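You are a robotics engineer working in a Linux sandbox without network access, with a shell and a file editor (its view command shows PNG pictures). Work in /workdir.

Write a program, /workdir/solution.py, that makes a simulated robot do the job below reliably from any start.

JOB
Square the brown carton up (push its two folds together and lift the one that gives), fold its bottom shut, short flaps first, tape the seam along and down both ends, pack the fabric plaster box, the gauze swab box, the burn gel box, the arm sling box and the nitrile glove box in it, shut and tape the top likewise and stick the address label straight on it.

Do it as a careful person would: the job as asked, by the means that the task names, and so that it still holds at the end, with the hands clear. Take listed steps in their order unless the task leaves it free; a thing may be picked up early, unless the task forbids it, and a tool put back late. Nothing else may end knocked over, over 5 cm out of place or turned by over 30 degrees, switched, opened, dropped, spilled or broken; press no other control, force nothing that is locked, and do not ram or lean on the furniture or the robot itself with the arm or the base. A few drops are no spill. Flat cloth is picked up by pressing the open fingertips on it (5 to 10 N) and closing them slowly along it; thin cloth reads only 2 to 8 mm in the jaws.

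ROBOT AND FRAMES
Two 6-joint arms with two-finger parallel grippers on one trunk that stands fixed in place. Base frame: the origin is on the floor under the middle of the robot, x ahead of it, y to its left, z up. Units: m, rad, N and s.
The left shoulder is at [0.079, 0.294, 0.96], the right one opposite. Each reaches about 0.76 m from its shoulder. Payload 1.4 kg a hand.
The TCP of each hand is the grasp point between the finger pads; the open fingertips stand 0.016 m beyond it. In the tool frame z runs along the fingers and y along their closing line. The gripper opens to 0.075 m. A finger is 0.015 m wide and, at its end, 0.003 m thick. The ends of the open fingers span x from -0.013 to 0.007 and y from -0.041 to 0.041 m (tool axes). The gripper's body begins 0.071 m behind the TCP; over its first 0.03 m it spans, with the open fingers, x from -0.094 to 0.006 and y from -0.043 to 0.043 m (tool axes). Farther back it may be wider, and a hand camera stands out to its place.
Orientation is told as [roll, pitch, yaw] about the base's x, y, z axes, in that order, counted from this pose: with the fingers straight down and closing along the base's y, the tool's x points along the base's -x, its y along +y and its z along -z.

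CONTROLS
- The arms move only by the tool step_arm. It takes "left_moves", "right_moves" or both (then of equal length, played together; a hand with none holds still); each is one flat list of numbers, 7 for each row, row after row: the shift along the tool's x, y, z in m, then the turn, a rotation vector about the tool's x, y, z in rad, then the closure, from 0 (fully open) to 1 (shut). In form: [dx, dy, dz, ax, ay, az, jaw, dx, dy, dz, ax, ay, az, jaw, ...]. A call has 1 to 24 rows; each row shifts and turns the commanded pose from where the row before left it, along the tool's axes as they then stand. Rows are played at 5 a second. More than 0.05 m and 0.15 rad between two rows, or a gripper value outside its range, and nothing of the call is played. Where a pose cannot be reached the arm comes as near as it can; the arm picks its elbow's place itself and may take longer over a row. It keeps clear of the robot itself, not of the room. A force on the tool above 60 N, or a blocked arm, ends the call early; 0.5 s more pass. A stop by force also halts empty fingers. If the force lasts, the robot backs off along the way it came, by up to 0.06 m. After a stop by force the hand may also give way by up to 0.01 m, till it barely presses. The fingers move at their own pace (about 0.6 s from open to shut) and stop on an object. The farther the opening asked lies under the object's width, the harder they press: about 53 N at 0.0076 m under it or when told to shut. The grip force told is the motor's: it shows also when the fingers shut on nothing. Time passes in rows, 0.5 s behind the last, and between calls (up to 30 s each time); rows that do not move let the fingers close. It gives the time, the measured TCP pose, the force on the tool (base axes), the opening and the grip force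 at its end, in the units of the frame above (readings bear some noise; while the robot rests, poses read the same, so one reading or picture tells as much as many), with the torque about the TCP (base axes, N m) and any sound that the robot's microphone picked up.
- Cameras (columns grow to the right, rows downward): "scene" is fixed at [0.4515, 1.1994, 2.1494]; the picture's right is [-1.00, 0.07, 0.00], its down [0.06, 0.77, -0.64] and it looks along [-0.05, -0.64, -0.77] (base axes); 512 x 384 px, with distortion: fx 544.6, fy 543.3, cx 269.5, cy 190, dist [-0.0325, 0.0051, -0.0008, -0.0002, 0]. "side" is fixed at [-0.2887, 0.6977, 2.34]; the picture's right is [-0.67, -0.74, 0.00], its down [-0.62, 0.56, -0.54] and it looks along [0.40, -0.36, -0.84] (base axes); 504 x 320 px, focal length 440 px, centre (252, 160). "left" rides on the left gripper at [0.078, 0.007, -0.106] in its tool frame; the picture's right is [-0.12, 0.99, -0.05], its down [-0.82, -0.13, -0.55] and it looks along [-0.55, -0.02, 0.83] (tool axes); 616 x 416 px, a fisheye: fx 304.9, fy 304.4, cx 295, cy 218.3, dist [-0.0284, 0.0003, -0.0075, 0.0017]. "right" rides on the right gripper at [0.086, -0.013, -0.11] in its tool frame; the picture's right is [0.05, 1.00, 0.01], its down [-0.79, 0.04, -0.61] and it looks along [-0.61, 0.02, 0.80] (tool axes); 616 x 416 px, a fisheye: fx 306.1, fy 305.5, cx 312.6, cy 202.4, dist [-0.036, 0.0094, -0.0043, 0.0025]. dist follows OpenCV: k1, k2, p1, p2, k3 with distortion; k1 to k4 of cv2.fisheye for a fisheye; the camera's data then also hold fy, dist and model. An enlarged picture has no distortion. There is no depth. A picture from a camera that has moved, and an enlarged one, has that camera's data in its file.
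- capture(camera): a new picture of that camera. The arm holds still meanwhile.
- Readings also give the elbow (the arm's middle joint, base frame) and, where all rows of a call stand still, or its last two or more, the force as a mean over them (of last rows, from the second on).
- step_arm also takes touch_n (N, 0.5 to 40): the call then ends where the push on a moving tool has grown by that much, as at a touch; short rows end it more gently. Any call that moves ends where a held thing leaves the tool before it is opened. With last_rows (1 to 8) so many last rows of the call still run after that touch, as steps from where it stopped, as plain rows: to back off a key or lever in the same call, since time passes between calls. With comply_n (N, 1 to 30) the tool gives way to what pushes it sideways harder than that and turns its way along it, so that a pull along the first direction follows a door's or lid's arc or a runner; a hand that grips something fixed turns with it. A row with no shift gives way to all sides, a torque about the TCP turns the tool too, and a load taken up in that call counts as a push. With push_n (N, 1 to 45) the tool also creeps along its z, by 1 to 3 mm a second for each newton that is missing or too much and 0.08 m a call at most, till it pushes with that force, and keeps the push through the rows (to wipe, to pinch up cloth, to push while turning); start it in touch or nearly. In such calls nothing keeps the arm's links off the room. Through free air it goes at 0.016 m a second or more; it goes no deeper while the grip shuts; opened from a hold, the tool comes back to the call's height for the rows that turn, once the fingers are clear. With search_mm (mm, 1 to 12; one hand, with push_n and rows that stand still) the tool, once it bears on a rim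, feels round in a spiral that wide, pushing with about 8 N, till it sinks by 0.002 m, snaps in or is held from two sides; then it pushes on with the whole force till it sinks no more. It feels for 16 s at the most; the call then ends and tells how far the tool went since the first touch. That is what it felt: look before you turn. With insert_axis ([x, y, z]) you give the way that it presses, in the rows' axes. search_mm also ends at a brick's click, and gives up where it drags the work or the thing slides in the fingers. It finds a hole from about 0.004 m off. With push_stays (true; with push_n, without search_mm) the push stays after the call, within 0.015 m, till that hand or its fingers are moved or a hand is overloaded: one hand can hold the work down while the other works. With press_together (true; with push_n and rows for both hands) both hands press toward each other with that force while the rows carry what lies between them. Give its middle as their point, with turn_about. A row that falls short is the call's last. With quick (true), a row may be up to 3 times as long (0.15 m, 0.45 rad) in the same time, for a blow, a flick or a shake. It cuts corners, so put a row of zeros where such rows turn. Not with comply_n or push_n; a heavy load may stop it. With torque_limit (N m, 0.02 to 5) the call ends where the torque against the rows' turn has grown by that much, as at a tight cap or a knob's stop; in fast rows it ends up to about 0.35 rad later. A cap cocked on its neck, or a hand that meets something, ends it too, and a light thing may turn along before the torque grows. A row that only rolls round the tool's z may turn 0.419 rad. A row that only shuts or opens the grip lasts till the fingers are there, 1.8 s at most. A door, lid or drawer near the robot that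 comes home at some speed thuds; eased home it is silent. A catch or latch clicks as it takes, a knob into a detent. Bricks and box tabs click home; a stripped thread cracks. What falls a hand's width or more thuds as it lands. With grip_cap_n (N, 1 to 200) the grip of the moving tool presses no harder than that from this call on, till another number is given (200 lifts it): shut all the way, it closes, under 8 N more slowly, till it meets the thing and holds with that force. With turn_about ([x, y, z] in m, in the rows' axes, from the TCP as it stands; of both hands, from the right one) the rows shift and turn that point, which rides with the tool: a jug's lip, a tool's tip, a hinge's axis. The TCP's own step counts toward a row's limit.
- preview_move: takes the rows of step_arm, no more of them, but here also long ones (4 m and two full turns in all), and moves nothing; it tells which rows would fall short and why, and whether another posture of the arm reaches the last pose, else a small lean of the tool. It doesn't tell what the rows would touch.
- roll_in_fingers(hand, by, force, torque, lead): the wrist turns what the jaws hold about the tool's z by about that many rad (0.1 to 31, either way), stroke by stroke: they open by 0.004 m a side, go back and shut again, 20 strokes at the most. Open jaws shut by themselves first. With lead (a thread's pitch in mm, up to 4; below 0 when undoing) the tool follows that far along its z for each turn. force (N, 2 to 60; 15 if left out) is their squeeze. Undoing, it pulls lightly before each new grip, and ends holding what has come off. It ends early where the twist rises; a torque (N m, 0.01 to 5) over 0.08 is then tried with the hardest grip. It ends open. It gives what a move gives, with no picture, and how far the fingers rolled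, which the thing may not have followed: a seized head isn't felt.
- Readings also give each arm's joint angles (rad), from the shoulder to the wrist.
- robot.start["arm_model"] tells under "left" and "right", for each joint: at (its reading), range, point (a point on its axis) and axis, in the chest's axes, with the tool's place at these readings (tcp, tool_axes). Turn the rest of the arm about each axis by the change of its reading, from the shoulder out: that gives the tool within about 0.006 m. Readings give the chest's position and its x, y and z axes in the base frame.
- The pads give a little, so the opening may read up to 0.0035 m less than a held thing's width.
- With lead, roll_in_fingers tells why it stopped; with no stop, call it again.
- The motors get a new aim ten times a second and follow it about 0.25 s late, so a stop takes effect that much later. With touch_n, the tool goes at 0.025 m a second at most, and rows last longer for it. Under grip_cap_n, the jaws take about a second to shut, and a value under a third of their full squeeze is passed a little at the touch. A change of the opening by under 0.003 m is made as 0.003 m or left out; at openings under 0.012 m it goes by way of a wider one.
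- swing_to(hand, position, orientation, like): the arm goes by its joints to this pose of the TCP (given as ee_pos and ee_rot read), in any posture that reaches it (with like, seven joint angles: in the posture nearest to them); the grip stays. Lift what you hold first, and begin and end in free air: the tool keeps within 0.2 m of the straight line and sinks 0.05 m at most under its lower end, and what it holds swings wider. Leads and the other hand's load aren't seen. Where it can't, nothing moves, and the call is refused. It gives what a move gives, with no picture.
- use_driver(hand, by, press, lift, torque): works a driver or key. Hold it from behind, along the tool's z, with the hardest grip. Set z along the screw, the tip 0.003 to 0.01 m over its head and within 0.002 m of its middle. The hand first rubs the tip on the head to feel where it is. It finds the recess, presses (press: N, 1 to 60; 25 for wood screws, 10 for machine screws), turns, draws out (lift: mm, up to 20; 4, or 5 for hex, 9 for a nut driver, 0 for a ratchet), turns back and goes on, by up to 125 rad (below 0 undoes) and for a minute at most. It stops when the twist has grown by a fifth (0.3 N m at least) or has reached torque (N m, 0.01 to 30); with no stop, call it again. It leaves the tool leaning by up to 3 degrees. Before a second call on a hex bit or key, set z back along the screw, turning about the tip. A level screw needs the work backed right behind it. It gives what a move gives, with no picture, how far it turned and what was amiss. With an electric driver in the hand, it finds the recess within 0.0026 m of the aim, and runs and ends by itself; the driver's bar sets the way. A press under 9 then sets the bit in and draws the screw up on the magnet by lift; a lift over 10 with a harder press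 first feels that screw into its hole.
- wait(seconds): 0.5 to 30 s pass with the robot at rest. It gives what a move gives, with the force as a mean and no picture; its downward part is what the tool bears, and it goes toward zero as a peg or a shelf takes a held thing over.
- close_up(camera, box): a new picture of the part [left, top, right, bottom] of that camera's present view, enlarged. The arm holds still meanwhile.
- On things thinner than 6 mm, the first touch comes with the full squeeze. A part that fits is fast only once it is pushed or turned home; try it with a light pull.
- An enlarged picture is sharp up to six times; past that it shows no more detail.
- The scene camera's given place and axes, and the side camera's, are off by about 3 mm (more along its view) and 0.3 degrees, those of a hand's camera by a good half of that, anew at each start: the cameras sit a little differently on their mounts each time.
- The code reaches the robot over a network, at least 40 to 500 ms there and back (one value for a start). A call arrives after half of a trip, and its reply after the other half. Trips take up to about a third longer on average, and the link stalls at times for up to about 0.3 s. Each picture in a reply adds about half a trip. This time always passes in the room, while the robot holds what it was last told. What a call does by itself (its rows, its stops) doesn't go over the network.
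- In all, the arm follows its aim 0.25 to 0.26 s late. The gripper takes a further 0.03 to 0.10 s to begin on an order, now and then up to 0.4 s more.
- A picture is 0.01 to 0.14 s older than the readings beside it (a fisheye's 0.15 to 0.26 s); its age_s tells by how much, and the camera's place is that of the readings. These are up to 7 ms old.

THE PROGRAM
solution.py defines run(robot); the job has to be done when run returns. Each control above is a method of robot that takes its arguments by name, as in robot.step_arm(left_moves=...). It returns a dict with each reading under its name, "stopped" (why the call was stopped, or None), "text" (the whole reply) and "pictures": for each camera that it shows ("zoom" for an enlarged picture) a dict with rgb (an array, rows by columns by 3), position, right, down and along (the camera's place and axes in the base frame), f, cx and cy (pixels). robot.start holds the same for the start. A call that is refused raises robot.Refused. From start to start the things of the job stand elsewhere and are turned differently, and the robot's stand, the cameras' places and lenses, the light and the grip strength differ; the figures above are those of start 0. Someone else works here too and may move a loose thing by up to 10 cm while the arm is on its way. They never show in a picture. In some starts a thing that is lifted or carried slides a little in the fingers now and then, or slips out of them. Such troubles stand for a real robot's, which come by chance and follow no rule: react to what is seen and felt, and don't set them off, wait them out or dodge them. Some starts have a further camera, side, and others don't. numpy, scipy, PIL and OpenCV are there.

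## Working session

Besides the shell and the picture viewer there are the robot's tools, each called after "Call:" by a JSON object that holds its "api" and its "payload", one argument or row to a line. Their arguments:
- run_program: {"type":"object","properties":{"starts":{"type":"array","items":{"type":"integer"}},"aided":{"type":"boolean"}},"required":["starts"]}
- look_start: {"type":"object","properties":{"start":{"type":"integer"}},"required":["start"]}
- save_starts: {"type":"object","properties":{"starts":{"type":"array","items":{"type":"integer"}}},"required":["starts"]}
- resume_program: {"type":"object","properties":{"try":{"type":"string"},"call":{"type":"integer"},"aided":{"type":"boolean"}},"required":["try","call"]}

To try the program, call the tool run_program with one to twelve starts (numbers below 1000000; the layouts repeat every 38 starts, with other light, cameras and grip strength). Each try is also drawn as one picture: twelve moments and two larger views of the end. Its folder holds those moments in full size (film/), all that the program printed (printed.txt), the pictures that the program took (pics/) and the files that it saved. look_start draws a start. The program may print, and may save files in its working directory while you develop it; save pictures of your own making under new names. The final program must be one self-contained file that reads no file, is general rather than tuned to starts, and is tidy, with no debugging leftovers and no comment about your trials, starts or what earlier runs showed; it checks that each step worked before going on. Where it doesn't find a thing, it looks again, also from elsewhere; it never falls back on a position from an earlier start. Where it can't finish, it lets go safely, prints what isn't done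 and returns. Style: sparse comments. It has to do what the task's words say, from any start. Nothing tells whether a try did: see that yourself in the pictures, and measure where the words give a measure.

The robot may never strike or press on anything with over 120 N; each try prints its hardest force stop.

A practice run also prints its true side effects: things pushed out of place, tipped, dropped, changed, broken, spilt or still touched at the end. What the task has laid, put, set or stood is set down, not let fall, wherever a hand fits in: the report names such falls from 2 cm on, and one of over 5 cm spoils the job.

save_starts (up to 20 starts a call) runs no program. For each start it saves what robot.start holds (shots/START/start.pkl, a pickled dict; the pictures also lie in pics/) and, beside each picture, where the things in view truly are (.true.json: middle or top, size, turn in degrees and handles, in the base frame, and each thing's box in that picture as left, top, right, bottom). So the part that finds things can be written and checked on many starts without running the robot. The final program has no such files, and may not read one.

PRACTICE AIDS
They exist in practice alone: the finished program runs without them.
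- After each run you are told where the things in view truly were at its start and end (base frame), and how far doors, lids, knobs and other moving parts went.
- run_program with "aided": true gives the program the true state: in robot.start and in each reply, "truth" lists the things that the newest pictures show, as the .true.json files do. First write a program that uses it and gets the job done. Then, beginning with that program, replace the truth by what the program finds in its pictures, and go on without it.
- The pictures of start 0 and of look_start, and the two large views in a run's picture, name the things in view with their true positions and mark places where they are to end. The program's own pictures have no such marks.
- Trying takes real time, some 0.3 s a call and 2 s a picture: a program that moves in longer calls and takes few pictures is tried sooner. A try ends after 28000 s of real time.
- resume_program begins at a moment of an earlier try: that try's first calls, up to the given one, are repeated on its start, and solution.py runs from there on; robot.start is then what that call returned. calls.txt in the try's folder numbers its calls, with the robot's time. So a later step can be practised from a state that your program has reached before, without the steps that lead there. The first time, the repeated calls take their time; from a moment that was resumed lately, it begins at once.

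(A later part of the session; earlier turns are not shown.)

```bash
cd /workdir && cat src/70_tape.py
```

```text
# ---------------------------------------------------------------- taping

TAB, PIN = 0.05, 16.0
ASIDE = vec(1.2, 0.6, 1.2, 1.1, 0, 0)
FIRST_SLANT, LAST_SLANT, CUT_SLANT = rad(-6), rad(54), rad(30)


def gun_at(mouth, along, up, slant):
    """The gun's pose for a place of its roller."""
    return pose(mouth.place(along, 0, up), aim(-mouth.out, dipped(-mouth.along, FLAT - slant))) @ pose(-ROLLER)


def on_face(face, place, lift=0.0):
    """The roller's place and the gun's slant on one of the three faces, so far along the tape from the middle of the top."""
    lift += ROLLER_RADIUS
    along, up = ((-HALF - lift, place + HALF), (place, lift), (HALF + lift, HALF - place))[face]
    return along, up, np.interp(place, (-0.07, 0.09), (FIRST_SLANT, LAST_SLANT))


def gun_stations(mouth):
    """Poses of the gun along its run: three while the left hand holds the flaps, then one, then three while it braces the carton."""
    return np.array([gun_at(mouth, *station) for station in (
        on_face(0, -HALF - TAB, 0.04), on_face(1, 0.012 - HALF), on_face(1, -0.04), (HALF + 0.008, 0.016, LAST_SLANT),
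        on_face(2, HALF + 0.01, 0.004), on_face(2, HALF + TAB), (HALF + 0.016, -TAB, CUT_SLANT + 0.07))])


def with_gun(rig, stations, hold):
    return [Cluster(np.vstack([rig.right.obstacle(T @ hold, GUN.size[1]).balls, placed(T, GUN.balls())])) for T in stations]


def taping_costs(rig, mouth, room):
    costs = grasp_costs(rig, GUN, gun_stations(mouth), room + [rig.left.obstacle(rig.left.tool(ASIDE))], GUN.size[1]).max(axis=0)
    holds = GUN.holds()[0]
    costs[0] = costs[:, (holds[:, 0, 0] < 0.9) | (holds[:, 0, 2] < -0.1)] = 1e4
    return costs + 3 * holds[:, 0, 2]


def flap_holding_axes(mouth):
    return aim(dipped(-mouth.along, 1.05), mouth.along)


def bracing_pose(rig, mouth, hold, room):
    """How the left hand can pin the carton down with both fingertips, beside the gun, and at what cost."""
    spots = np.array(list(product((0, 0.03, 0.055, 0.075), (0.03, 0.04, 0.05))))
    axes = (turn(Z, np.arange(40) * np.pi / 20)[:, None] @ DOWN @ turn(Y, rad(vec(-39, -30, -20, 0, 20, 30, 38)))).reshape(-1, 3, 3)
    T = np.vstack([touching(mouth.place(*spot, 0.002), axes) for spot in spots])
    left, stations, out = rig.left, gun_stations(mouth)[4:], np.repeat(spots[:, 1], len(axes))
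    cost = unease(left, T, room + TRUNK + with_gun(rig, stations, hold) + mouth.carton.blocks(*mouth.flaps()), STRADDLE, 0.025)
    cost += 20 * (out - 0.03) + 100 * (out + STRADDLE / 2 * np.abs(T[:, :3, 1] @ mouth.out) > 0.072)

    # The robot keeps the arms' ordered postures apart, and under load these are nearer each other than the true ones.
    q = left.joints(T[cost < 100])[0] + left.torques(left.joints(T[cost.argmin()])[0], TIP, -PIN * Z) / STIFFNESS
    raised = [rig.right.obstacle(shifted(station, 0.045 * Z) @ hold, GUN.size[1]) for station in stations]
    tight = 1 - left.clearance(feasible(q, cost.min(), "hold the carton"), raised, STRADDLE, 0.04) / 0.04
    T, cost = T[cost < 100], cost[cost < 100] + 5 * tight ** 2
    return Aim(T[cost.argmin()], None, -PIN * np.interp(tight[cost.argmin()], (0.7, 1.1), (1, 0.65)) * Z), cost.min()


def check_taping(rig, mouth, room, most):
    costs = taping_costs(rig, mouth, room)[1]
    hold = feasible(GUN.holds()[0][costs.argmin()], costs.min(), "tape the carton")
    holding = touching(mouth.place(0.04), flap_holding_axes(mouth))
    feasible(None, unease(rig.left, holding[None], room + with_gun(rig, gun_stations(mouth)[:3], hold), 0.05)[0], "hold the flaps")
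    feasible(None, 100 / most * bracing_pose(rig, mouth, hold, room)[1], "hold the carton with ease")


class Strip:
    """A run of the tape gun over a carton's seam: up the right end, along the top and down the left end."""

    def __init__(self, rig, mouth):
        self.rig, self.hand, self.mouth = rig, rig.right, mouth
        self.roller = at(inv(self.hand.hold), ROLLER)
        self.normals = (-mouth.along, Z, mouth.along)
        self.off, self.extra = np.zeros(3), np.zeros(3)

    def aim(self, along, up, slant, push=0.0):
        return Aim(shifted(gun_at(self.mouth, along, up, slant), self.off) @ self.hand.hold, 0, self.extra + push, self.roller)

    def on(self, face, place, force=0.0, lift=0.0):
        return self.aim(*on_face(face, place, lift), -force * self.normals[face])

    def go(self, *aims, speed=0.03):
        """Where the left hand bears on the carton, it takes up the roller's sideways push."""
        ways, left = {self.hand: aims}, self.rig.left
        if left.goal.push.any():
            ways[left] = [replace(left.goal, push=left.goal.push - (goal.push - self.hand.goal.push) * (0.8, 0.8, 0)) for goal in aims]
        self.rig.move(ways, speed, 0.3)

    def hover(self, *aims):
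        self.extra = np.zeros(3)
        self.go(*[replace(goal, push=self.extra) for goal in (self.hand.goal, *aims)], speed=0.04)
        self.rig.settle(self.hand, 0.002, self.roller)

    def press(self, face, place, force):
        """Roll to a place, easing off if caught on an edge. Tells whether tape came off the roll."""
        normal = self.normals[face]
        self.go(self.on(face, place, force))
        lacking = self.hand.lacking()
        self.extra = self.extra + 0.5 * (lacking - normal * (lacking @ normal))
        self.extra *= 2.5 / max(norm(self.extra), 2.5)
        self.off = self.off - 0.7 * normal * (self.hand.miss @ normal)
        if norm(self.off) > 0.03:
            raise Failed("the carton gives way to the roller")
        if abs(self.hand.miss @ np.cross(normal, self.mouth.out)) > 0.01:
            self.hover(self.on(face, place + 0.003, lift=0.003))
        return self.rig.hears("rip")

    def roll(self, face, start, end, force, near=0.016):
        """Lay tape along a face till near an end; where it stops coming off the roll, go back and press harder."""
        place, self.laid, tries = start, start - 0.005, 0
        while tries < 4:
            if self.press(face, place, force + (0.7, 1.2, 0.7)[face] * tries):
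                self.laid = place
            if end - self.laid < near:
                return True
            if place == end or place - self.laid > 0.028:
                tries += 1
                place = max(self.laid, start - 0.003 * tries)
            else:
                place = min(end, place + (0.006 if end - place < 0.04 else 0.009))
        return False

    def cut(self):
        """Tip the gun on to its blade with a light touch, so that the roller lays no more, and press till the tape parts."""
        steps = [(slant, 1.5) for slant in np.linspace(LAST_SLANT, CUT_SLANT, 4)] + [(CUT_SLANT - 0.03 * k, 3 + 0.8 * k) for k in range(7)]
        for slant, force in steps:
            self.go(self.aim(HALF + ROLLER_RADIUS, -TAB, slant, -force * self.mouth.along))
            parted = self.rig.hears("snap")
            if parted:
                break
        self.extra = np.zeros(3)
        self.rig.move({self.hand: [self.aim(HALF + 0.022, -TAB, slant)], self.rig.left: [self.rig.left.goal.T]})
        return parted


def hold_long_flaps(rig, bench):
    """Bring both long flaps down between the left hand's fingertips, and keep them there."""
    mouth, left = Mouth(bench.carton), rig.left
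    aims = []
    for share in (*np.linspace(0, 1, 7), 1):
        near, far = (at(mouth.carton.flap(*flap, share * FLAT + (1 - share) * mouth.carton.folds[flap])[0], (0, CARD / 2, 0.053))
                     for flap in mouth.flaps(mouth.near, mouth.far))
        axes = turn(mouth.along, np.arcsin(unit(near - far)[2])) @ flap_holding_axes(mouth)
        aims.append(Aim(touching((near + far) / 2 + 0.04 * mouth.along, axes), min(OPEN_WIDTH, norm(far - near)), -PIN * (0.1 + 0.9 * share) * Z))
    reach(rig, left, shifted(aims[0].T, 0.026 * Z), bench.room(), OPEN_WIDTH, way=Z)
    bench.confirm(mouth.carton)
    rig.lead({left: aims}, 4, True)
    shut = mouth.folded(FLAT, FLAT, FLAT)
    return Mouth(bench.note(bench.glance(shut, spread=mouth.doubt(0.005, 0.02)) or shut))


def brace(rig, bench):
    goal, _ = bracing_pose(rig, Mouth(bench.carton), rig.right.hold, bench.room(Carton))
    reach(rig, rig.left, shifted(goal.T, 0.008 * Z), bench.room() + [rig.right.obstacle()], STRADDLE)
    rig.lead({rig.left: [replace(goal, push=-3 * Z), goal]}, 3, True)


def let_go_of_top(rig, bench, way):
    rig.go(rig.left, rig.left.goal.T)
    withdraw(rig, rig.left, bench.room() + [rig.right.obstacle()], way=way)
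    return passes(travel, rig, rig.left, rig.left.tool(ASIDE), bench.room())


def lay_strip(rig, bench):
    costs = taping_costs(rig, Mouth(bench.carton), bench.room(Carton, GUN))
    fetch(rig, bench, GUN, feasible(costs, costs.min(), "tape the carton"))
    travel(rig, rig.right, gun_stations(Mouth(bench.carton))[0] @ rig.right.hold, bench.room())
    rig.settle(rig.right, 0.002)
    bench.see_held(rig.right)
    mouth = hold_long_flaps(rig, bench)
    strip = Strip(rig, mouth)
    strip.hover(strip.on(0, -HALF - TAB, lift=0.004))
    if not strip.roll(0, -HALF - TAB, -HALF - 0.008, 5):
        raise Failed("the tape does not take")
    strip.hover(strip.aim(-HALF - 0.014, 0.008, FIRST_SLANT), strip.aim(-HALF - 0.006, 0.017, FIRST_SLANT),
                strip.on(1, 0.012 - HALF, lift=0.004))
    laid = [strip.roll(1, 0.012 - HALF, -0.036, 6, 0.027)]
    feasible(None, 100 * (not let_go_of_top(rig, bench, Z + mouth.along)), "take the left hand off the seam")
    laid.append(strip.roll(1, strip.laid + 0.005, HALF - 0.009, 7))
    strip.hover(strip.on(1, HALF - 0.011, lift=0.004), strip.aim(HALF + 0.008, 0.016, LAST_SLANT),
                strip.aim(HALF + 0.019, 0.006, LAST_SLANT), strip.on(2, HALF + 0.014, lift=0.004))
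    brace(rig, bench)
    laid += [strip.roll(2, HALF + 0.014, HALF + TAB, 5), strip.cut()]
    if all(laid):
        bench.note(mouth.carton.sealed(mouth.end))
    let_go_of_top(rig, bench, Z + mouth.out)
    withdraw(rig, rig.right, bench.room(), way=Z + 0.6 * mouth.along)


def tape_seam(rig, bench, ground):
    mouth = Mouth(bench.carton)
    if mouth.end not in bench.carton.taped:
        if not passes(check_taping, rig, Mouth(mouth.folded(FLAT, FLAT, FLAT)), bench.room(Carton, GUN), 100):
            draw_again(rig, bench, ground)
        lay_strip(rig, bench)
        put_back(rig, bench, rig.right, TAPING_GRASPS)
    sprung = replace(Mouth(bench.carton).folded(1.45, 0.85, 0.6), taped=bench.carton.taped - {mouth.end})
    if mouth.end not in bench.find(bench.carton, sprung).taped:
        raise Failed("the tape did not take all along the seam")
```

```bash
cd /workdir && cat src/60_carton.py; grep layout runs/132_start144/log.txt | cut -c1-200
```

```text
# ---------------------------------------------------------------- turning the carton

CLASP = 6.0
LEVEL_AXES = np.array([turn(Z, bearing) @ turn(Y, np.pi / 2 + dip) @ turn(Z, roll) for bearing, dip, roll
                       in product(np.arange(-2.4, 2.41, 0.12), (0, 0.09, 0.18), np.arange(24) * np.pi / 12)])


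class Mouth:
    """The upper end of a standing carton as the robot faces it: its walls' names, its middle and its axes."""

    def __init__(self, carton):
        self.end = TOP if carton.T[2, 2] > 0 else BOTTOM
        self.right, self.left = sorted(("left", "right"), key=lambda name: carton.wall(name)[0][:3, 1] @ (-0.5, 1, 0))
        self.along = unit(carton.T[:3, 0] * (1, 1, 0)) * (1 if self.left == "right" else -1)
        self.out = np.cross(self.along, Z)
        self.near, self.far = sorted(("front", "back"), key=lambda name: carton.wall(name)[0][:3, 1] @ self.out)
        self.middle = np.mean([carton.flap(name, self.end)[0][:3, 3] for name in (self.near, self.far)], axis=0) + CARD / 2 * Z
        self.carton = carton

    def place(self, along=0.0, out=0.0, up=0.0):
        return self.middle + along * self.along + out * self.out + up * Z

    def ground(self):
        """A level frame on the table under the carton, with x away from the robot."""
        return pose((*self.middle[:2], lowest(self.carton)), aim(Z, self.out))

    def moved_to(self, ground):
        return replace(self.carton, T=ground @ inv(self.ground()) @ self.carton.T)

    def fold(self, name):
        return self.carton.folds.get((name, self.end), 0.0)

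    def folded(self, short, *long):
        """The carton with its short flaps, which wedge it square, and, if given, its near and its far flap at these angles."""
        carton = self.carton.squared(np.interp(short, (0, 0.4, 0.8, 1.3), (1, 0.4, 0.17, 0.055)))
        return carton.folded(self.end, left=short, right=short, **dict(zip((self.near, self.far), long)))

    def flaps(self, *names):
        return [(name, self.end) for name in names or WALLS]

    def doubt(self, place, folds):
        return doubt(place, self.carton.play, *(folds, 0.02)[::-self.end])


def standing(carton, ground, end):
    """The carton stood on a level frame with that end up; what is now its upper wall faces the robot."""
    return resting(carton, ground @ pose(axes=aim(end * Z, end * Y * (-1 if carton.T[2, 1] < -0.5 else 1))), ground[2, 3])


def carton_balls(carton):
    """Balls along the carton's outermost edges."""
    return np.vstack([placed(T, string((-length / 2, 0, z), (length / 2, 0, z), 0.004, 6))
                      for T, length in (carton.flap(*flap) for flap in FLAPS) for z in (0, FLAP)])


def choose_ground(bench, balls, room, liking, check, what):
    """Find a level frame that has room for the balls and passes a check. Returns what the check gives for it."""
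    grounds = bench.places(rad(np.arange(-20, 71, 5)), 0.016)
    rim = np.c_[turn(Z, np.arange(12) * np.pi / 6) @ X * (HALF_WIDTH, HALF, 0), np.zeros(12)]
    margin = bench.margin(placed(grounds, rim)).min(axis=1).clip(None, 0.06)
    usable = (margin > 0.012) & (np.abs(grounds[:, 1, 3]) < 0.35) & (grounds[:, 0, 3] < 0.58)
    grounds = grounds[usable]
    clear = clearance(placed(grounds, balls), room[1:] + TRUNK, 0.06)
    cost = 6 * (1 - margin[usable] / 0.06) ** 2 + 8 * (1 - clear / 0.06) ** 2 + 100 * (clear < 0.009)
    grounds, cost = grounds[cost < 100], cost[cost < 100]
    cost += liking(grounds)
    for _ in range(min(np.sum(cost < 100), 60)):
        k = cost.argmin()
        try:
            return check(grounds[k])
        except NoRoom:
            cost += 3 * np.exp(-(effort(grounds, grounds[k]) / 0.04) ** 2)
            cost[k] = np.inf
    raise NoRoom("there is no room to " + what)


def effort(grounds, start):
    """How far a carton's ends have to go between level frames."""
    return norm((grounds - start)[..., :3, 3]) + 0.15 * norm((grounds - start)[..., :3, 0])


def clasp_way(hand, stages, spot, room):
    """Aims that press shut fingertips on an end wall from stage to stage. They hold only while the hand is about level."""
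    name, stations, pushes = max(("left", "right"), key=lambda wall: stages[0].wall(wall)[0][1, 1] * hand.side), [], []
    for stage in stages:
        wall = stage.panels()[name]
        pushes.append(-wall.T[:3, 1])
        axes = LEVEL_AXES[LEVEL_AXES[:, :, 2] @ pushes[-1] > 0.4]
        corners = np.where(axes.mT @ pushes[-1] > 0, (0.007, 0.003, 0.016), (-0.008, -0.003, 0.016))
        T = touching(at(wall.T, (stage.T[:3, :3] @ spot) @ wall.T[:3, :3] * (1, 0, 1) + CARD / 2 * Y), axes, corners)
        T = T[(hand.joints(T)[1] > 0.05) & (hand.joints(shifted(T, -0.015 * pushes[-1]))[1] > 0.03)]
        T = T[clearance(placed(T, tool_balls(0)), [wall]) > -0.0005]
        stations.append((T, room + TRUNK + stage.blocks(*WALLS)))
    way = feasible(*best_way(hand, stations, 0), "clasp the carton")
    return [Aim(T, 0, CLASP * push) for T, push in zip(way, pushes)]


def clasp_ways(rig, stages, spot, room):
    swept = clearance(np.array([carton_balls(stage) for stage in stages[1:]]), room[1:] + TRUNK)
    feasible(None, 100 * (swept.min() < 0.008), "move the carton")
    return {hand: clasp_way(hand, stages, spot, room) for hand in rig.hands}, stages[-1]


def clasp(rig, bench, ways, end):
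    """Move the carton between both hands; it can swing about the line between them."""
    start = bench.carton
    for hand, way in ways.items():
        reach(rig, hand, shifted(way[0].T, -0.015 * unit(way[0].push)), bench.room(), 0, way=Z - way[0].push)
    bench.confirm(start)
    rig.move({hand: [way[0].T, way[0]] for hand, way in ways.items()}, 0.04)
    rig.move({hand: way[1:] for hand, way in ways.items()}, 0.045, 0.3, rest=2)
    rig.move({hand: [way[-1].T, shifted(way[-1].T, -0.015 * unit(way[-1].push))] for hand, way in ways.items()}, 0.04)
    bench.note(end)
    for hand, way in ways.items():
        withdraw(rig, hand, bench.room(), way=Z - way[-1].push)
    stand_clear(rig, bench)
    bench.find(end, start, spread=doubt(0.01, start.play))


def near_side(carton):
    return -0.055 * Mouth(carton).out @ carton.T[:3, :3]


def swivel(rig, bench):
    """Push the standing carton's left end away till the right hand can get at its right end. Returns its mouth."""
    for _ in range(3):
        mouth = Mouth(bench.carton)
        if not passes(clasp_way, rig.right, [mouth.carton.varied(vec(0, 0, 0, 0.1))], near_side(mouth.carton), []):
            shove(rig, bench, mouth.carton, mouth.place(0.085, -HALF_WIDTH - 0.014, -0.04), 0.075 * turn(Z, -0.15) @ mouth.out, 0, 0.9,
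                  turned(mouth.carton.T, mouth.place(-0.1), Z, -0.33))
    return Mouth(bench.carton)


def tip_over(rig, bench, goal):
    """Lift the standing carton by its near side, so that it rolls on to its far wall, where it can be stood on the goal."""
    mouth, room = swivel(rig, bench), bench.room(Carton)
    carton, start, spot = mouth.carton, mouth.ground(), near_side(mouth.carton)
    rolled = [inv(start) @ resting(carton, turned(carton.T, at(carton.T, spot), mouth.along, angle), bench.table).T
              for angle in rad([0, 15, 32, 46, 70, 80, 90])]
    rolled = [shifted(T, vec(0.009 * k, 0, lift)) for k, (T, lift) in enumerate(zip(rolled, (0, 0, 0.005, 0.025, 0.04, 0.015, 0)))]

    def check(ground):
        stages = [replace(carton, T=between(start, ground, share) @ T) for share, T in zip((0, 0.05, 0.15, 0.4, 0.75, 1, 1), rolled)]
        rolling_way(rig, stages[-1], standing(stages[-1], goal, -mouth.end), room)
        return clasp_ways(rig, stages, spot, room)

    balls = carton_balls(replace(carton, T=rolled[-1]))
    clasp(rig, bench, *choose_ground(bench, balls, room, lambda grounds: 30 * effort(grounds, goal), check, "turn the carton over"))


def rolling_way(rig, lying, upright, room):
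    """A hand and poses that stand a lying carton up: pinch the upper flap, lift, and roll half a turn about the slanting fingers."""
    end, name = Mouth(upright).end, max(WALLS, key=lambda wall: lying.wall(wall)[0][2, 1])
    best = (None, np.inf)
    for hand, slant, flip in product(rig.hands[::-1], np.arange(-0.6, 0.61, 0.15), (0, np.pi)):
        hold = pose((0, 0, FLAP - 0.028), turn(Y, slant) @ DOWN @ turn(Z, flip))
        hold[2, 3] += 0.09 * max(hold[2, 0] - 0.25, 0)  # the flap's corner has to stay out of the fingers' roots
        held = placed(inv(lying.flap(name, end, -0.2)[0] @ hold), carton_balls(lying.folded(end, **{name: -0.2})))
        bends = np.arange(0.25, 1.0, 0.1)
        first, last = (carton.flap(name, end, -bends)[0] @ hold for carton in (lying, upright))
        open_ones = pose(at(lying.flap(name, end)[0], hold[:3, 3]), first[:, :3, :3])
        taking = unease(hand, first, room + TRUNK, 0.014) + unease(hand, open_ones, room + TRUNK, 0.06) + 4 * bends ** 2
        leaving = (unease(hand, last, room + TRUNK, 0.05) + 4 * bends ** 2)[:5]
        before, ends = open_ones[taking.argmin()], (first[taking.argmin()], last[leaving.argmin()])
        total = 3 * slant ** 2 + taking.min() + leaving.min()
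        if total > min(best[1], 100):
            continue
        axes = hand.tool(np.linspace(*hand.joints(np.array(ends))[0], 13))[:, :3, :3]
        places = np.linspace(ends[0][:3, 3], ends[1][:3, 3], 13)
        for back, clear in product((0, 0.04, 0.08), (0.04, 0.08, 0.11)):
            way = pose(places - back * unit(ends[0][:3, 2] * (1, 1, 0)), axes)
            way[:, 2, 3] += np.maximum(lowest(lying) + clear - placed(way, held)[..., 2].min(axis=1), 0)
            free = clearance(placed(way, held), room + TRUNK, 0.04).min()
            cost = total + unease(hand, way, room + TRUNK, 0).max() + 10 * (back + clear) + 10 * (1 - free / 0.04) ** 2
            best = min(best, ((hand, [before, ends[0], *way, ends[1]]), cost + 100 * (free < 0.01)), key=lambda plan: plan[1])
    return feasible(*best, "stand the carton up")


def stand_up(rig, bench, ground, end):
    lying = bench.carton
    upright = standing(lying, ground, end)
    hand, (before, *way) = rolling_way(rig, lying, upright, bench.room(Carton))
    hover(rig, hand, before, bench.room(), 0.06)
    bench.confirm(lying)
    reach(rig, hand, before, bench.room(), 0.06)
    rig.go(hand, Aim(between(before, way[0], 0.5), 0.03), Aim(way[0], 0.014), speed=0.03)
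    pinch_card(rig, hand, 30)
    rig.go(hand, *way[1:-1], shifted(way[-1], 0.014 * Z), speed=0.1, spin=0.5)
    bench.note(upright)
    set_down(rig, hand, 0.016)
    rig.grip(hand, 0.05)
    withdraw(rig, hand, bench.room())
    stand_clear(rig, bench)
    bench.find(upright, lying, spread=Mouth(upright).doubt(0.014, 0.1))


def pinch_card(rig, hand, force=200):
    if not 0.3 * CARD < rig.grip(hand, 0, force) < 2.5 * CARD:
        raise Failed("a flap was not gripped")


def slide(rig, bench, liking, avoided=(), for_folding=False):
    """Slide the standing carton to a place that is liked, between both hands."""
    mouth, room = swivel(rig, bench), bench.room(Carton)
    start, spot = mouth.ground(), 0.028 * Z

    def check(ground):
        if for_folding:
            check_flaps(rig, Mouth(mouth.moved_to(ground)), room)
        return clasp_ways(rig, [mouth.moved_to(T) for T in between(start, ground, np.linspace(0, 1, 5))], spot, room)

    balls = carton_balls(mouth.moved_to(pose()))
    clasp(rig, bench, *choose_ground(bench, balls, [*room, *avoided], liking, check, "move the carton"))


def stand(rig, bench, ground, end):
    """Get the carton to stand near a level frame, with that end up."""
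    for _ in range(6):
        axis = bench.carton.T[:3, 2] * end
        if abs(axis[2]) < 0.7:
            stand_up(rig, bench, ground, end if axis[0] < 0 else -end)
        elif axis[2] < 0:
            tip_over(rig, bench, ground)
        elif passes(check_flaps, rig, Mouth(bench.carton), bench.room(Carton)):
            return
        else:
            slide(rig, bench, lambda grounds: 200 * effort(grounds, ground), for_folding=True)
    raise Failed("the carton does not stand as it should")
layout 36,-16,25 36,-16,50 36,-5,35 40,-16,35 37,-50,45
```

```bash
cd /workdir && cat src/80_label.py; grep -v " SQ " runs/132_start147/log.txt | sed -n '/== 18/,$p' | cut -c1-200 | head -8;  grep -v " SQ " runs/132_start181/log.txt | sed -n '/== 9 /,$p' | grep -v "GENTLE\|SEE [fgban][aurit]" | cut -c1-170 | head -40
```

```text
# ---------------------------------------------------------------- the label

LABEL_PITCH = 0.35


def label_over(place, hold, up, back=0.0):
    """The tool's pose that holds the label over its place, far end down."""
    return shifted(turned(place @ hold, at(place, hold[:3, 3]), place[:3, 1], LABEL_PITCH), up * Z - back * place[:3, 0])


def pressing_pose(hand, bench, spots, obstacles=()):
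    """One pose for shut fingertips that suits all the spots on the carton's top."""
    mouth, axes = Mouth(bench.carton), facing(-Z, 0.9)
    around = [*bench.room(Carton), *TRUNK, *mouth.carton.blocks(*mouth.flaps()), *obstacles]
    cost = sum(unease(hand, touching(spot, axes), around, 0) for spot in spots) + 3 * axes[:, 2, 2]
    return feasible(axes[cost.argmin()], cost.min(), "press the label on")


def plan_label(rig, bench):
    """The hand, its hold, how far it bends the label's free end up, and the label's place: lengthwise in the middle of a long flap."""
    mouth, feeder = Mouth(bench.carton), bench.things[FEEDER.name]
    places = [pose(mouth.place(0, out), aim(Z, way * mouth.along)) for out, way in product((-0.039, 0.039), (-1, 1))]
    over = np.array([label_over(place, pose(-0.045 * X), 0.012) @ pose(0.045 * X) for place in places])
    pitches = vec(0.1, 0.25, 0.4, 0.55)
    bends = turned(pose(), -0.016 * X, Y, pitches)
    taking = sum(grasp_costs(rig, LABEL, feeder.T @ pose(off) @ bends, bench.room(FEEDER) + eased(feeder.blocks()[1:], 0.008))
                 for off in (0 * X, -0.035 * X, vec(-0.05, 0, 0.04))) / 3
    taking = np.where(taking > 33, 1e4, taking + 6 * pitches[:, None, None] ** 2)
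    costs = grasp_costs(rig, LABEL, over, bench.room(), 0.008) + taking.min(axis=0)
    k, hand, hold = feasible(least(costs), costs.min(), "take the label")
    return rig.hands[hand], LABEL.holds()[0][hold], bends[taking[:, hand, hold].argmin()], places[k]


def take_label(rig, bench):
    feeder, carton = bench.things[FEEDER.name], bench.find(bench.carton)
    hand, hold, bend, place = plan_label(rig, bench)
    bench.label = inv(carton.T) @ place
    make_way(rig, rig.other(hand), bench.room())
    travel(rig, hand, feeder.T @ pose((-0.035, 0, 0.06)) @ bend @ hold, bench.room(), LABEL.opening)
    T = bench.confirm(feeder).T
    rig.go(hand, T @ pose(-0.035 * X) @ bend @ hold, T @ bend @ hold, speed=0.05)
    rig.settle(hand, 0.001)
    rig.grip(hand, 0)
    hand.carry(replace(LABEL, T=T), inv(T @ bend) @ hand.T)
    rig.go(hand, *T @ pose([(-0.015, 0, 0.012), (-0.05, 0, 0.04), (-0.055, 0, 0.08)]) @ bend @ hold, speed=0.025)
    if bench.glance(feeder, wariness=0.9):
        hand.carry()
        raise Failed("the label did not come off the feeder")


def pin_label(rig, bench, hand, spot):
    T = touching(spot, pressing_pose(hand, bench, [spot], [rig.other(hand).obstacle()]))
    reach(rig, hand, shifted(T, 0.015 * Z), bench.room(), 0, way=Z)
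    rig.go(hand, Aim(T, 0, -6 * Z), speed=0.03, rest=2)


def stick_label(rig, bench):
    """Lay the label on, far end first. The other hand pins it there while the fingers come off its glue."""
    hand, other = sorted(rig.hands, key=lambda hand: hand.thing is None)
    if not hand.thing:
        return
    travel(rig, hand, label_over(bench.carton.T @ bench.label, hand.hold, 0.08, -0.017), bench.room())
    place, hold = bench.find(bench.carton).T @ bench.label, hand.hold
    rig.go(hand, label_over(place, hold, 0.06, -0.017), speed=0.04)
    rig.settle(hand)
    rig.go(hand, *[label_over(place, hold, *step) for step in ((0.05, -0.017), (0.03, -0.006), (0.012, -0.001))], speed=0.02)
    hand.carry()
    passes(pin_label, rig, bench, other, at(place, 0.02 * X), but=Failed)
    rig.grip(hand, 0.008)
    rig.go(hand, label_over(place, hold, 0.012, 0.015), label_over(place, hold, 0.015, 0.04), speed=0.02)
    withdraw(rig, hand, bench.room(), way=Z - place[:3, 0])
    rig.go(other, other.goal.T, shifted(other.goal.T, 0.015 * Z), speed=0.04)
    withdraw(rig, other, bench.room() + [hand.obstacle()], way=Z + place[:3, 0])


def press_label(rig, bench):
    """Dab the label down all over; wiping would drag the carton along."""
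    place = bench.carton.T @ bench.label
    spots = at(place, [(x, y, 0) for x, y in ((0, 0), (-0.032, 0), (-0.036, 0.02), (-0.036, -0.02), (0.036, -0.02), (0.036, 0.02))])
    hand = min(rig.hands, key=lambda hand: norm(hand.base - place[:3, 3]))
    stand_clear(rig, bench)
    poses = touching(spots, pressing_pose(hand, bench, spots[2:]))
    reach(rig, hand, shifted(poses[0], 0.015 * Z), bench.room(), 0, way=Z)
    for T in poses:
        rig.go(hand, shifted(T, 0.012 * Z), T, *[Aim(T, 0, -9 * Z)] * 3, T, shifted(T, 0.012 * Z), speed=0.04)
    withdraw(rig, hand, bench.room(), way=Z)
    stand_clear(rig, bench)
    place = bench.find(bench.carton).T @ bench.label
    label = bench.glance(replace(LABEL, T=shifted(place, 0.0015 * Z)))
    if not label or apart(label.T, place)[1] > rad(6):
        raise Failed("the label is not seen to lie straight on the carton")
== 18 stick the label on call 903 t=1490 real 1843 cpu 184
905 SEE carton take_label:37 scsi 46/76 d 0,0,0/0 sh=88 bb=90 fb=90 lb=90 rb=90 bt=90 ft=90 lt=90 rt=90
905 TROUBLE there is no room to take the label plan_label:32<take_label:38<persist:29
914 SEE carton review:202 scsi 44/73 d 0,0,0/0 sh=88 bb=90 fb=90 lb=90 rb=90 bt=90 ft=90 lt=90 rt=90
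920 SEE carton take_label:37 scsi 46/78 d 0,0,0/0 sh=88 bb=90 fb=90 lb=90 rb=90 bt=90 ft=90 lt=90 rt=90
920 TROUBLE there is no room to take the label plan_label:32<take_label:38<persist:29
928 SEE carton review:202 scsi 44/74 d 0,0,0/0 sh=88 bb=90 fb=90 lb=90 rb=90 bt=90 ft=90 lt=90 rt=90
934 SEE carton take_label:37 scsi 45/80 d 0,0,0/0 sh=88 bb=90 fb=90 lb=90 rb=90 bt=90 ft=90 lt=90 rt=90
== 9 turn the carton over call 435 t=717 real 967 cpu 114
443 SEE carton confirm:179<shove:96 scsi 50/65 d 0,0,0/0 sh=87 bb=90 fb=90 lb=90 rb=90 ERR -2,3,1/0 sh87 
451 SEE carton seek:169<shove:100 scsi 49/70 d 0,1,0/0 sh=87 bb=90 fb=90 lb=90 rb=90 ERR -2,3,1/0 sh87 
464 SEE carton confirm:179<clasp:111 scri 52/67 d 1,-2,-1/0 sh=87 bb=90 fb=90 lb=90 rb=90 ERR -2,1,0/0 sh87 
476 SEE carton clasp:119<tip_over:150 scsi 48/75 d 1,2,-1/0 sh=87 bb=90 fb=90 lb=90 rb=90
482 SEE carton confirm:179<stand_up:186 scsi 49/73 d 0,0,0/0 sh=87 bb=90 fb=90 lb=90 rb=90 ERR -2,5,1/0 sh87 
500 SEE carton stand_up:196<stand:223 scsi 53/78 d -13,-8,-1/0 sh=87 bb=90 fb=90 lb=90 rb=90
== 10 pack the boxes call 500 t=854 real 1092 cpu 136
502 SEE carton pack_one:52 scsi 54/78 d 0,0,0/0 sh=87 bb=90 fb=90 lb=90 rb=90
== 11 pack the boxes call 532 t=912 real 1148 cpu 144
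534 SEE carton pack_one:52 scsi 52/69 d 1,-1,0/0 sh=87 bb=90 fb=90 lb=90 rb=90 ERR -2,3,0/0 sh87 
== 12 pack the boxes call 597 t=1014 real 1238 cpu 155
599 SEE carton pack_one:52 scsi 51/76 d 0,0,0/0 sh=87 bb=90 fb=90 lb=90 rb=90 ERR -2,3,0/0 sh87 
607 TEXT reach:181<take:49<relay:139 left hand OOR: row 4 (row 4: the arm would meet the robot's body; short by 0.006 m and 0.0 rad)
607 TROUBLE a pose was out of reach play:225<reach:181<take:49<relay:139<put_aside:164<fetch:175<bring:181<pack_one:60<persist:29
609 TEXT passes:89<let_go:219 left hand OOR: row 1 (row 1: the arm would meet the robot's body; short by 0.003 m and 0.0 rad)
617 SEE carton review:202 scsi 52/71 d 0,0,0/0 sh=87 bb=90 fb=90 lb=90 rb=90
619 GAUGE review:204 ft=0(0?) rt=0(0?) bt=-1(-1?) lt=0(-1?)
625 SEE carton pack_one:52 scsi 54/69 d 0,0,0/0 sh=87 bb=90 fb=90 lb=90 rb=90
== 13 pack the boxes call 681 t=1133 real 1346 cpu 173
683 SEE carton pack_one:52 scsi 52/78 d 0,0,0/0 sh=87 bb=90 fb=90 lb=90 rb=90 ERR -2,3,0/0 sh87 
== 14 pack the boxes call 741 t=1238 real 1452 cpu 187
743 MISS carton pack_one:52 scsi 22/26 d -12,-7,0/0 sh=87 bb=90 fb=90 lb=90 rb=90 ERR 19,20,0/-13 sh87 bt=72
749 SEE carton seek:169<find:175 scsi 51/89 d 0,-1,0/0 sh=87 bb=90 fb=90 lb=90 rb=90 ERR -2,4,1/0 sh87 bt=72
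== 15 fold the top's short flaps call 773 t=1288 real 1506 cpu 195
782 SEE carton confirm:179<shove:96 scsi 48/88 d 0,-1,0/0 sh=87 bb=90 fb=90 lb=90 rb=90 ERR -2,4,1/0 sh87 bt=82
790 SEE carton seek:169<shove:100 scsi 48/65 d 0,1,0/0 sh=87 bb=90 fb=90 lb=90 rb=90 ERR -2,3,0/0 sh87 bt=82
800 SEE carton confirm:179<clasp:111 scle 44/92 d 0,-1,0/0 sh=87 bb=90 fb=90 lb=90 rb=90 ERR -2,2,-1/0 sh87 bt=82
811 SEE carton clasp:119<slide:215 scsi 42/69 d -1,-1,-1/-1 sh=87 bb=90 fb=90 lb=90 rb=90
820 SEE carton confirm:179<fold_short_flaps:46 scri 46/76 d 1,0,0/0 sh=87 bb=90 fb=90 lb=90 rb=90 ERR -2,4,1/0 sh87 bt=82
850 SEE carton fold_short_flaps:57 scsi 46/70 d -3,-1,0/-4 sh=88 bb=90 fb=90 lb=90 rb=90 bt=2 lt=30 rt=33
852 GAUGE fold_short_flaps:58 lt=30(42?) rt=1(1?)
852 TROUBLE a short flap does not stay folded fold_short_flaps:59<persist:29
859 SEE carton review:202 scsi 46/69 d 0,0,0/0 sh=88 bb=90 fb=90 lb=90 rb=90 bt=-3 lt=28
861 GAUGE review:204 ft=-2(-1?) rt=2(1?) bt=87(119?) lt=28(42?)
870 SEE carton confirm:179<fold_short_flaps:46 scri 52/87 d 0,0,0/0 sh=88 bb=90 fb=90 lb=90 rb=90 bt=87 lt=28 ERR -2,3,1/0 sh88 
896 MISS carton fold_short_flaps:57 scsi 22/77 d -17,0,0/0 sh=87 bb=90 fb=90 lb=90 rb=90 bt=88 lt=80 rt=79
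902 SEE carton seek:169<find:175 scsi 53/73 d 0,0,0/0 sh=88 bb=90 fb=90 lb=90 rb=90 bt=87 lt=28 rt=38
904 GAUGE fold_short_flaps:58 lt=28(27?) rt=3(1?)
904 TROUBLE a short flap does not stay folded fold_short_flaps:59<persist:29
```

```bash
cd /workdir && grep -v " SQ " runs/132_start181/log.txt | sed -n '/== 12 /,/== 15/p' | cut -c1-190; dev/who 132_start181 715 742 150
```

```text
== 12 pack the boxes call 597 t=1014 real 1238 cpu 155
599 SEE carton pack_one:52 scsi 51/76 d 0,0,0/0 sh=87 bb=90 fb=90 lb=90 rb=90 ERR -2,3,0/0 sh87 
605 SEE fabric  confirm:179<take:48 sile 78/66 d -1,1,0/1 ERR [-4  4  2]/0 tilt0
607 TEXT reach:181<take:49<relay:139 left hand OOR: row 4 (row 4: the arm would meet the robot's body; short by 0.006 m and 0.0 rad)
607 TROUBLE a pose was out of reach play:225<reach:181<take:49<relay:139<put_aside:164<fetch:175<bring:181<pack_one:60<persist:29
609 TEXT passes:89<let_go:219 left hand OOR: row 1 (row 1: the arm would meet the robot's body; short by 0.003 m and 0.0 rad)
617 SEE carton review:202 scsi 52/71 d 0,0,0/0 sh=87 bb=90 fb=90 lb=90 rb=90
619 GAUGE review:204 ft=0(0?) rt=0(0?) bt=-1(-1?) lt=0(-1?)
625 SEE carton pack_one:52 scsi 54/69 d 0,0,0/0 sh=87 bb=90 fb=90 lb=90 rb=90
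628 SEE fabric  confirm:179<take:48 sisc 76/76 d 1,-1,0/0 ERR [-3  3  2]/0 tilt0
635 GENTLE est 49.4 got 49.5 5.0N tries 1
641 SEE fabric  see_held:194<lay:77 scsile 57/64 d 0,0,-3/1 ERR [ 0  1 -1]/0 tilt1
658 SEE fabric  confirm:179<take:48 sisc 76/74 d -8,5,0/-1 ERR [-3  2  2]/0 tilt0
664 GENTLE est 49.4 got 49.5 5.7N tries 1
670 SEE fabric  see_held:194<lay:77 scle 69/80 d 0,1,0/0 ERR [-1  2  0]/0 tilt18
== 13 pack the boxes call 681 t=1133 real 1346 cpu 173
683 SEE carton pack_one:52 scsi 52/78 d 0,0,0/0 sh=87 bb=90 fb=90 lb=90 rb=90 ERR -2,3,0/0 sh87 
688 SEE nitrile confirm:179<take:48 sile 67/77 d 4,1,0/1 ERR [-3  4  1]/0 tilt0
692 GENTLE est 47.4 got 47.7 5.1N tries 1
699 SEE nitrile see_held:194<lay:77 scsile 66/92 d -2,2,-1/0 ERR [-1  2  2]/0 tilt1
717 SEE nitrile confirm:179<take:48 scri 64/45 d 4,-1,1/0 ERR [-3  5  1]/0 tilt0
722 GENTLE est 47.4 got 47.7 4.3N tries 1
728 SEE nitrile see_held:194<lay:77 scri 56/67 d -2,2,0/0(-1,-2) ERR [2 4 2]/0 tilt3
== 14 pack the boxes call 741 t=1238 real 1452 cpu 187
743 MISS carton pack_one:52 scsi 22/26 d -12,-7,0/0 sh=87 bb=90 fb=90 lb=90 rb=90 ERR 19,20,0/-13 sh87 bt=72
749 SEE carton seek:169<find:175 scsi 51/89 d 0,-1,0/0 sh=87 bb=90 fb=90 lb=90 rb=90 ERR -2,4,1/0 sh87 bt=72
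754 SEE gauze s confirm:179<take:48 scri 74/54 d -1,0,0/0 ERR [-3  3 -2]/0 tilt0
760 GENTLE est 54.2 got 53.7 4.5N tries 2
767 SEE gauze s see_held:194<lay:77 scsiri 67/45 d -3,2,3/1 ERR [0 4 1]/0 tilt1
== 15 fold the top's short flaps call 773 t=1288 real 1506 cpu 195
715 travel:149 r[314 157 810] g75.0 F[0. 0.8 0.3] e[3 0 0]
718 travel:149 r[318 159 811] g75.0 F[-0.1 0.8 0.6] e[2 -2 -1]
719 reach:181 r[326 152 762] g75.0 F[0.6 0.9 -0.4] e[2 3 0]
720 reach:182 r[327 154 761] g75.0 F[0.3 0.7 -0.1] e[0 1 1]
721 take:50 r[327 154 762] g50.1 F[0.4 0.8 -0.2] e[0 1 1]
722 take:50 r[327 154 762] g47.7 F[0.4 0.8 -0.2] e[0 1 1]
723 take:55 r[327 153 770] g47.7 F[0.5 0.5 -0.9] e[1 2 7]
724 withdraw:187 r[326 152 799] g47.7 F[-0. -0.2 0.1] e[1 3 2]
726 travel:149 r[371 -34 975] g47.7 F[-0.1 -0. -0.2] e[1 1 3]
729 travel:149 r[366 -35 970] g47.7 F[0. -0.4 0.3] e[0 2 -1]
730 reach:181 r[436 -16 814] g47.7 F[-0.1 0.5 3.1] e[-2 -9 -11]
731 reach:182 r[432 -26 804] g47.7 F[-0.3 0.7 2.3] e[3 1 0]
732 reach:182 r[433 -25 806] g47.7 F[-0.8 0.4 2.4] e[1 0 -2]
733 reach:182 r[432 -26 804] g47.7 F[-1.1 0.2 2.9] e[2 1 -1]
734 set_down:69 r[429 -30 797] g47.7 F[-1.3 0.1 2.2] e[6 5 2]
735 set_down:69 r[430 -29 795] g47.7 F[-0.8 0.1 3.3] e[5 5 0]
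736 set_down:69 r[430 -30 795] g47.7 F[-0.9 -0.2 3.7] e[5 5 -3]
737 set_down:69 r[430 -30 795] g47.7 F[-1.1 -0.5 4.3] e[5 5 -7]
738 set_down:71 r[430 -30 794] g47.7 F[-0.5 0.5 2.9] e[0 1 0]
739 lay:83 r[430 -30 794] g58.5 F[-0.3 0.6 2.8] e[-1 0 0]
740 lay:83 r[430 -30 794] g58.5 F[-0.4 0.5 2.8] e[-1 0 0]
741 withdraw:187 r[362 -5 957] g58.8 F[-0.6 0.1 -0.9] e[2 0 4]
```

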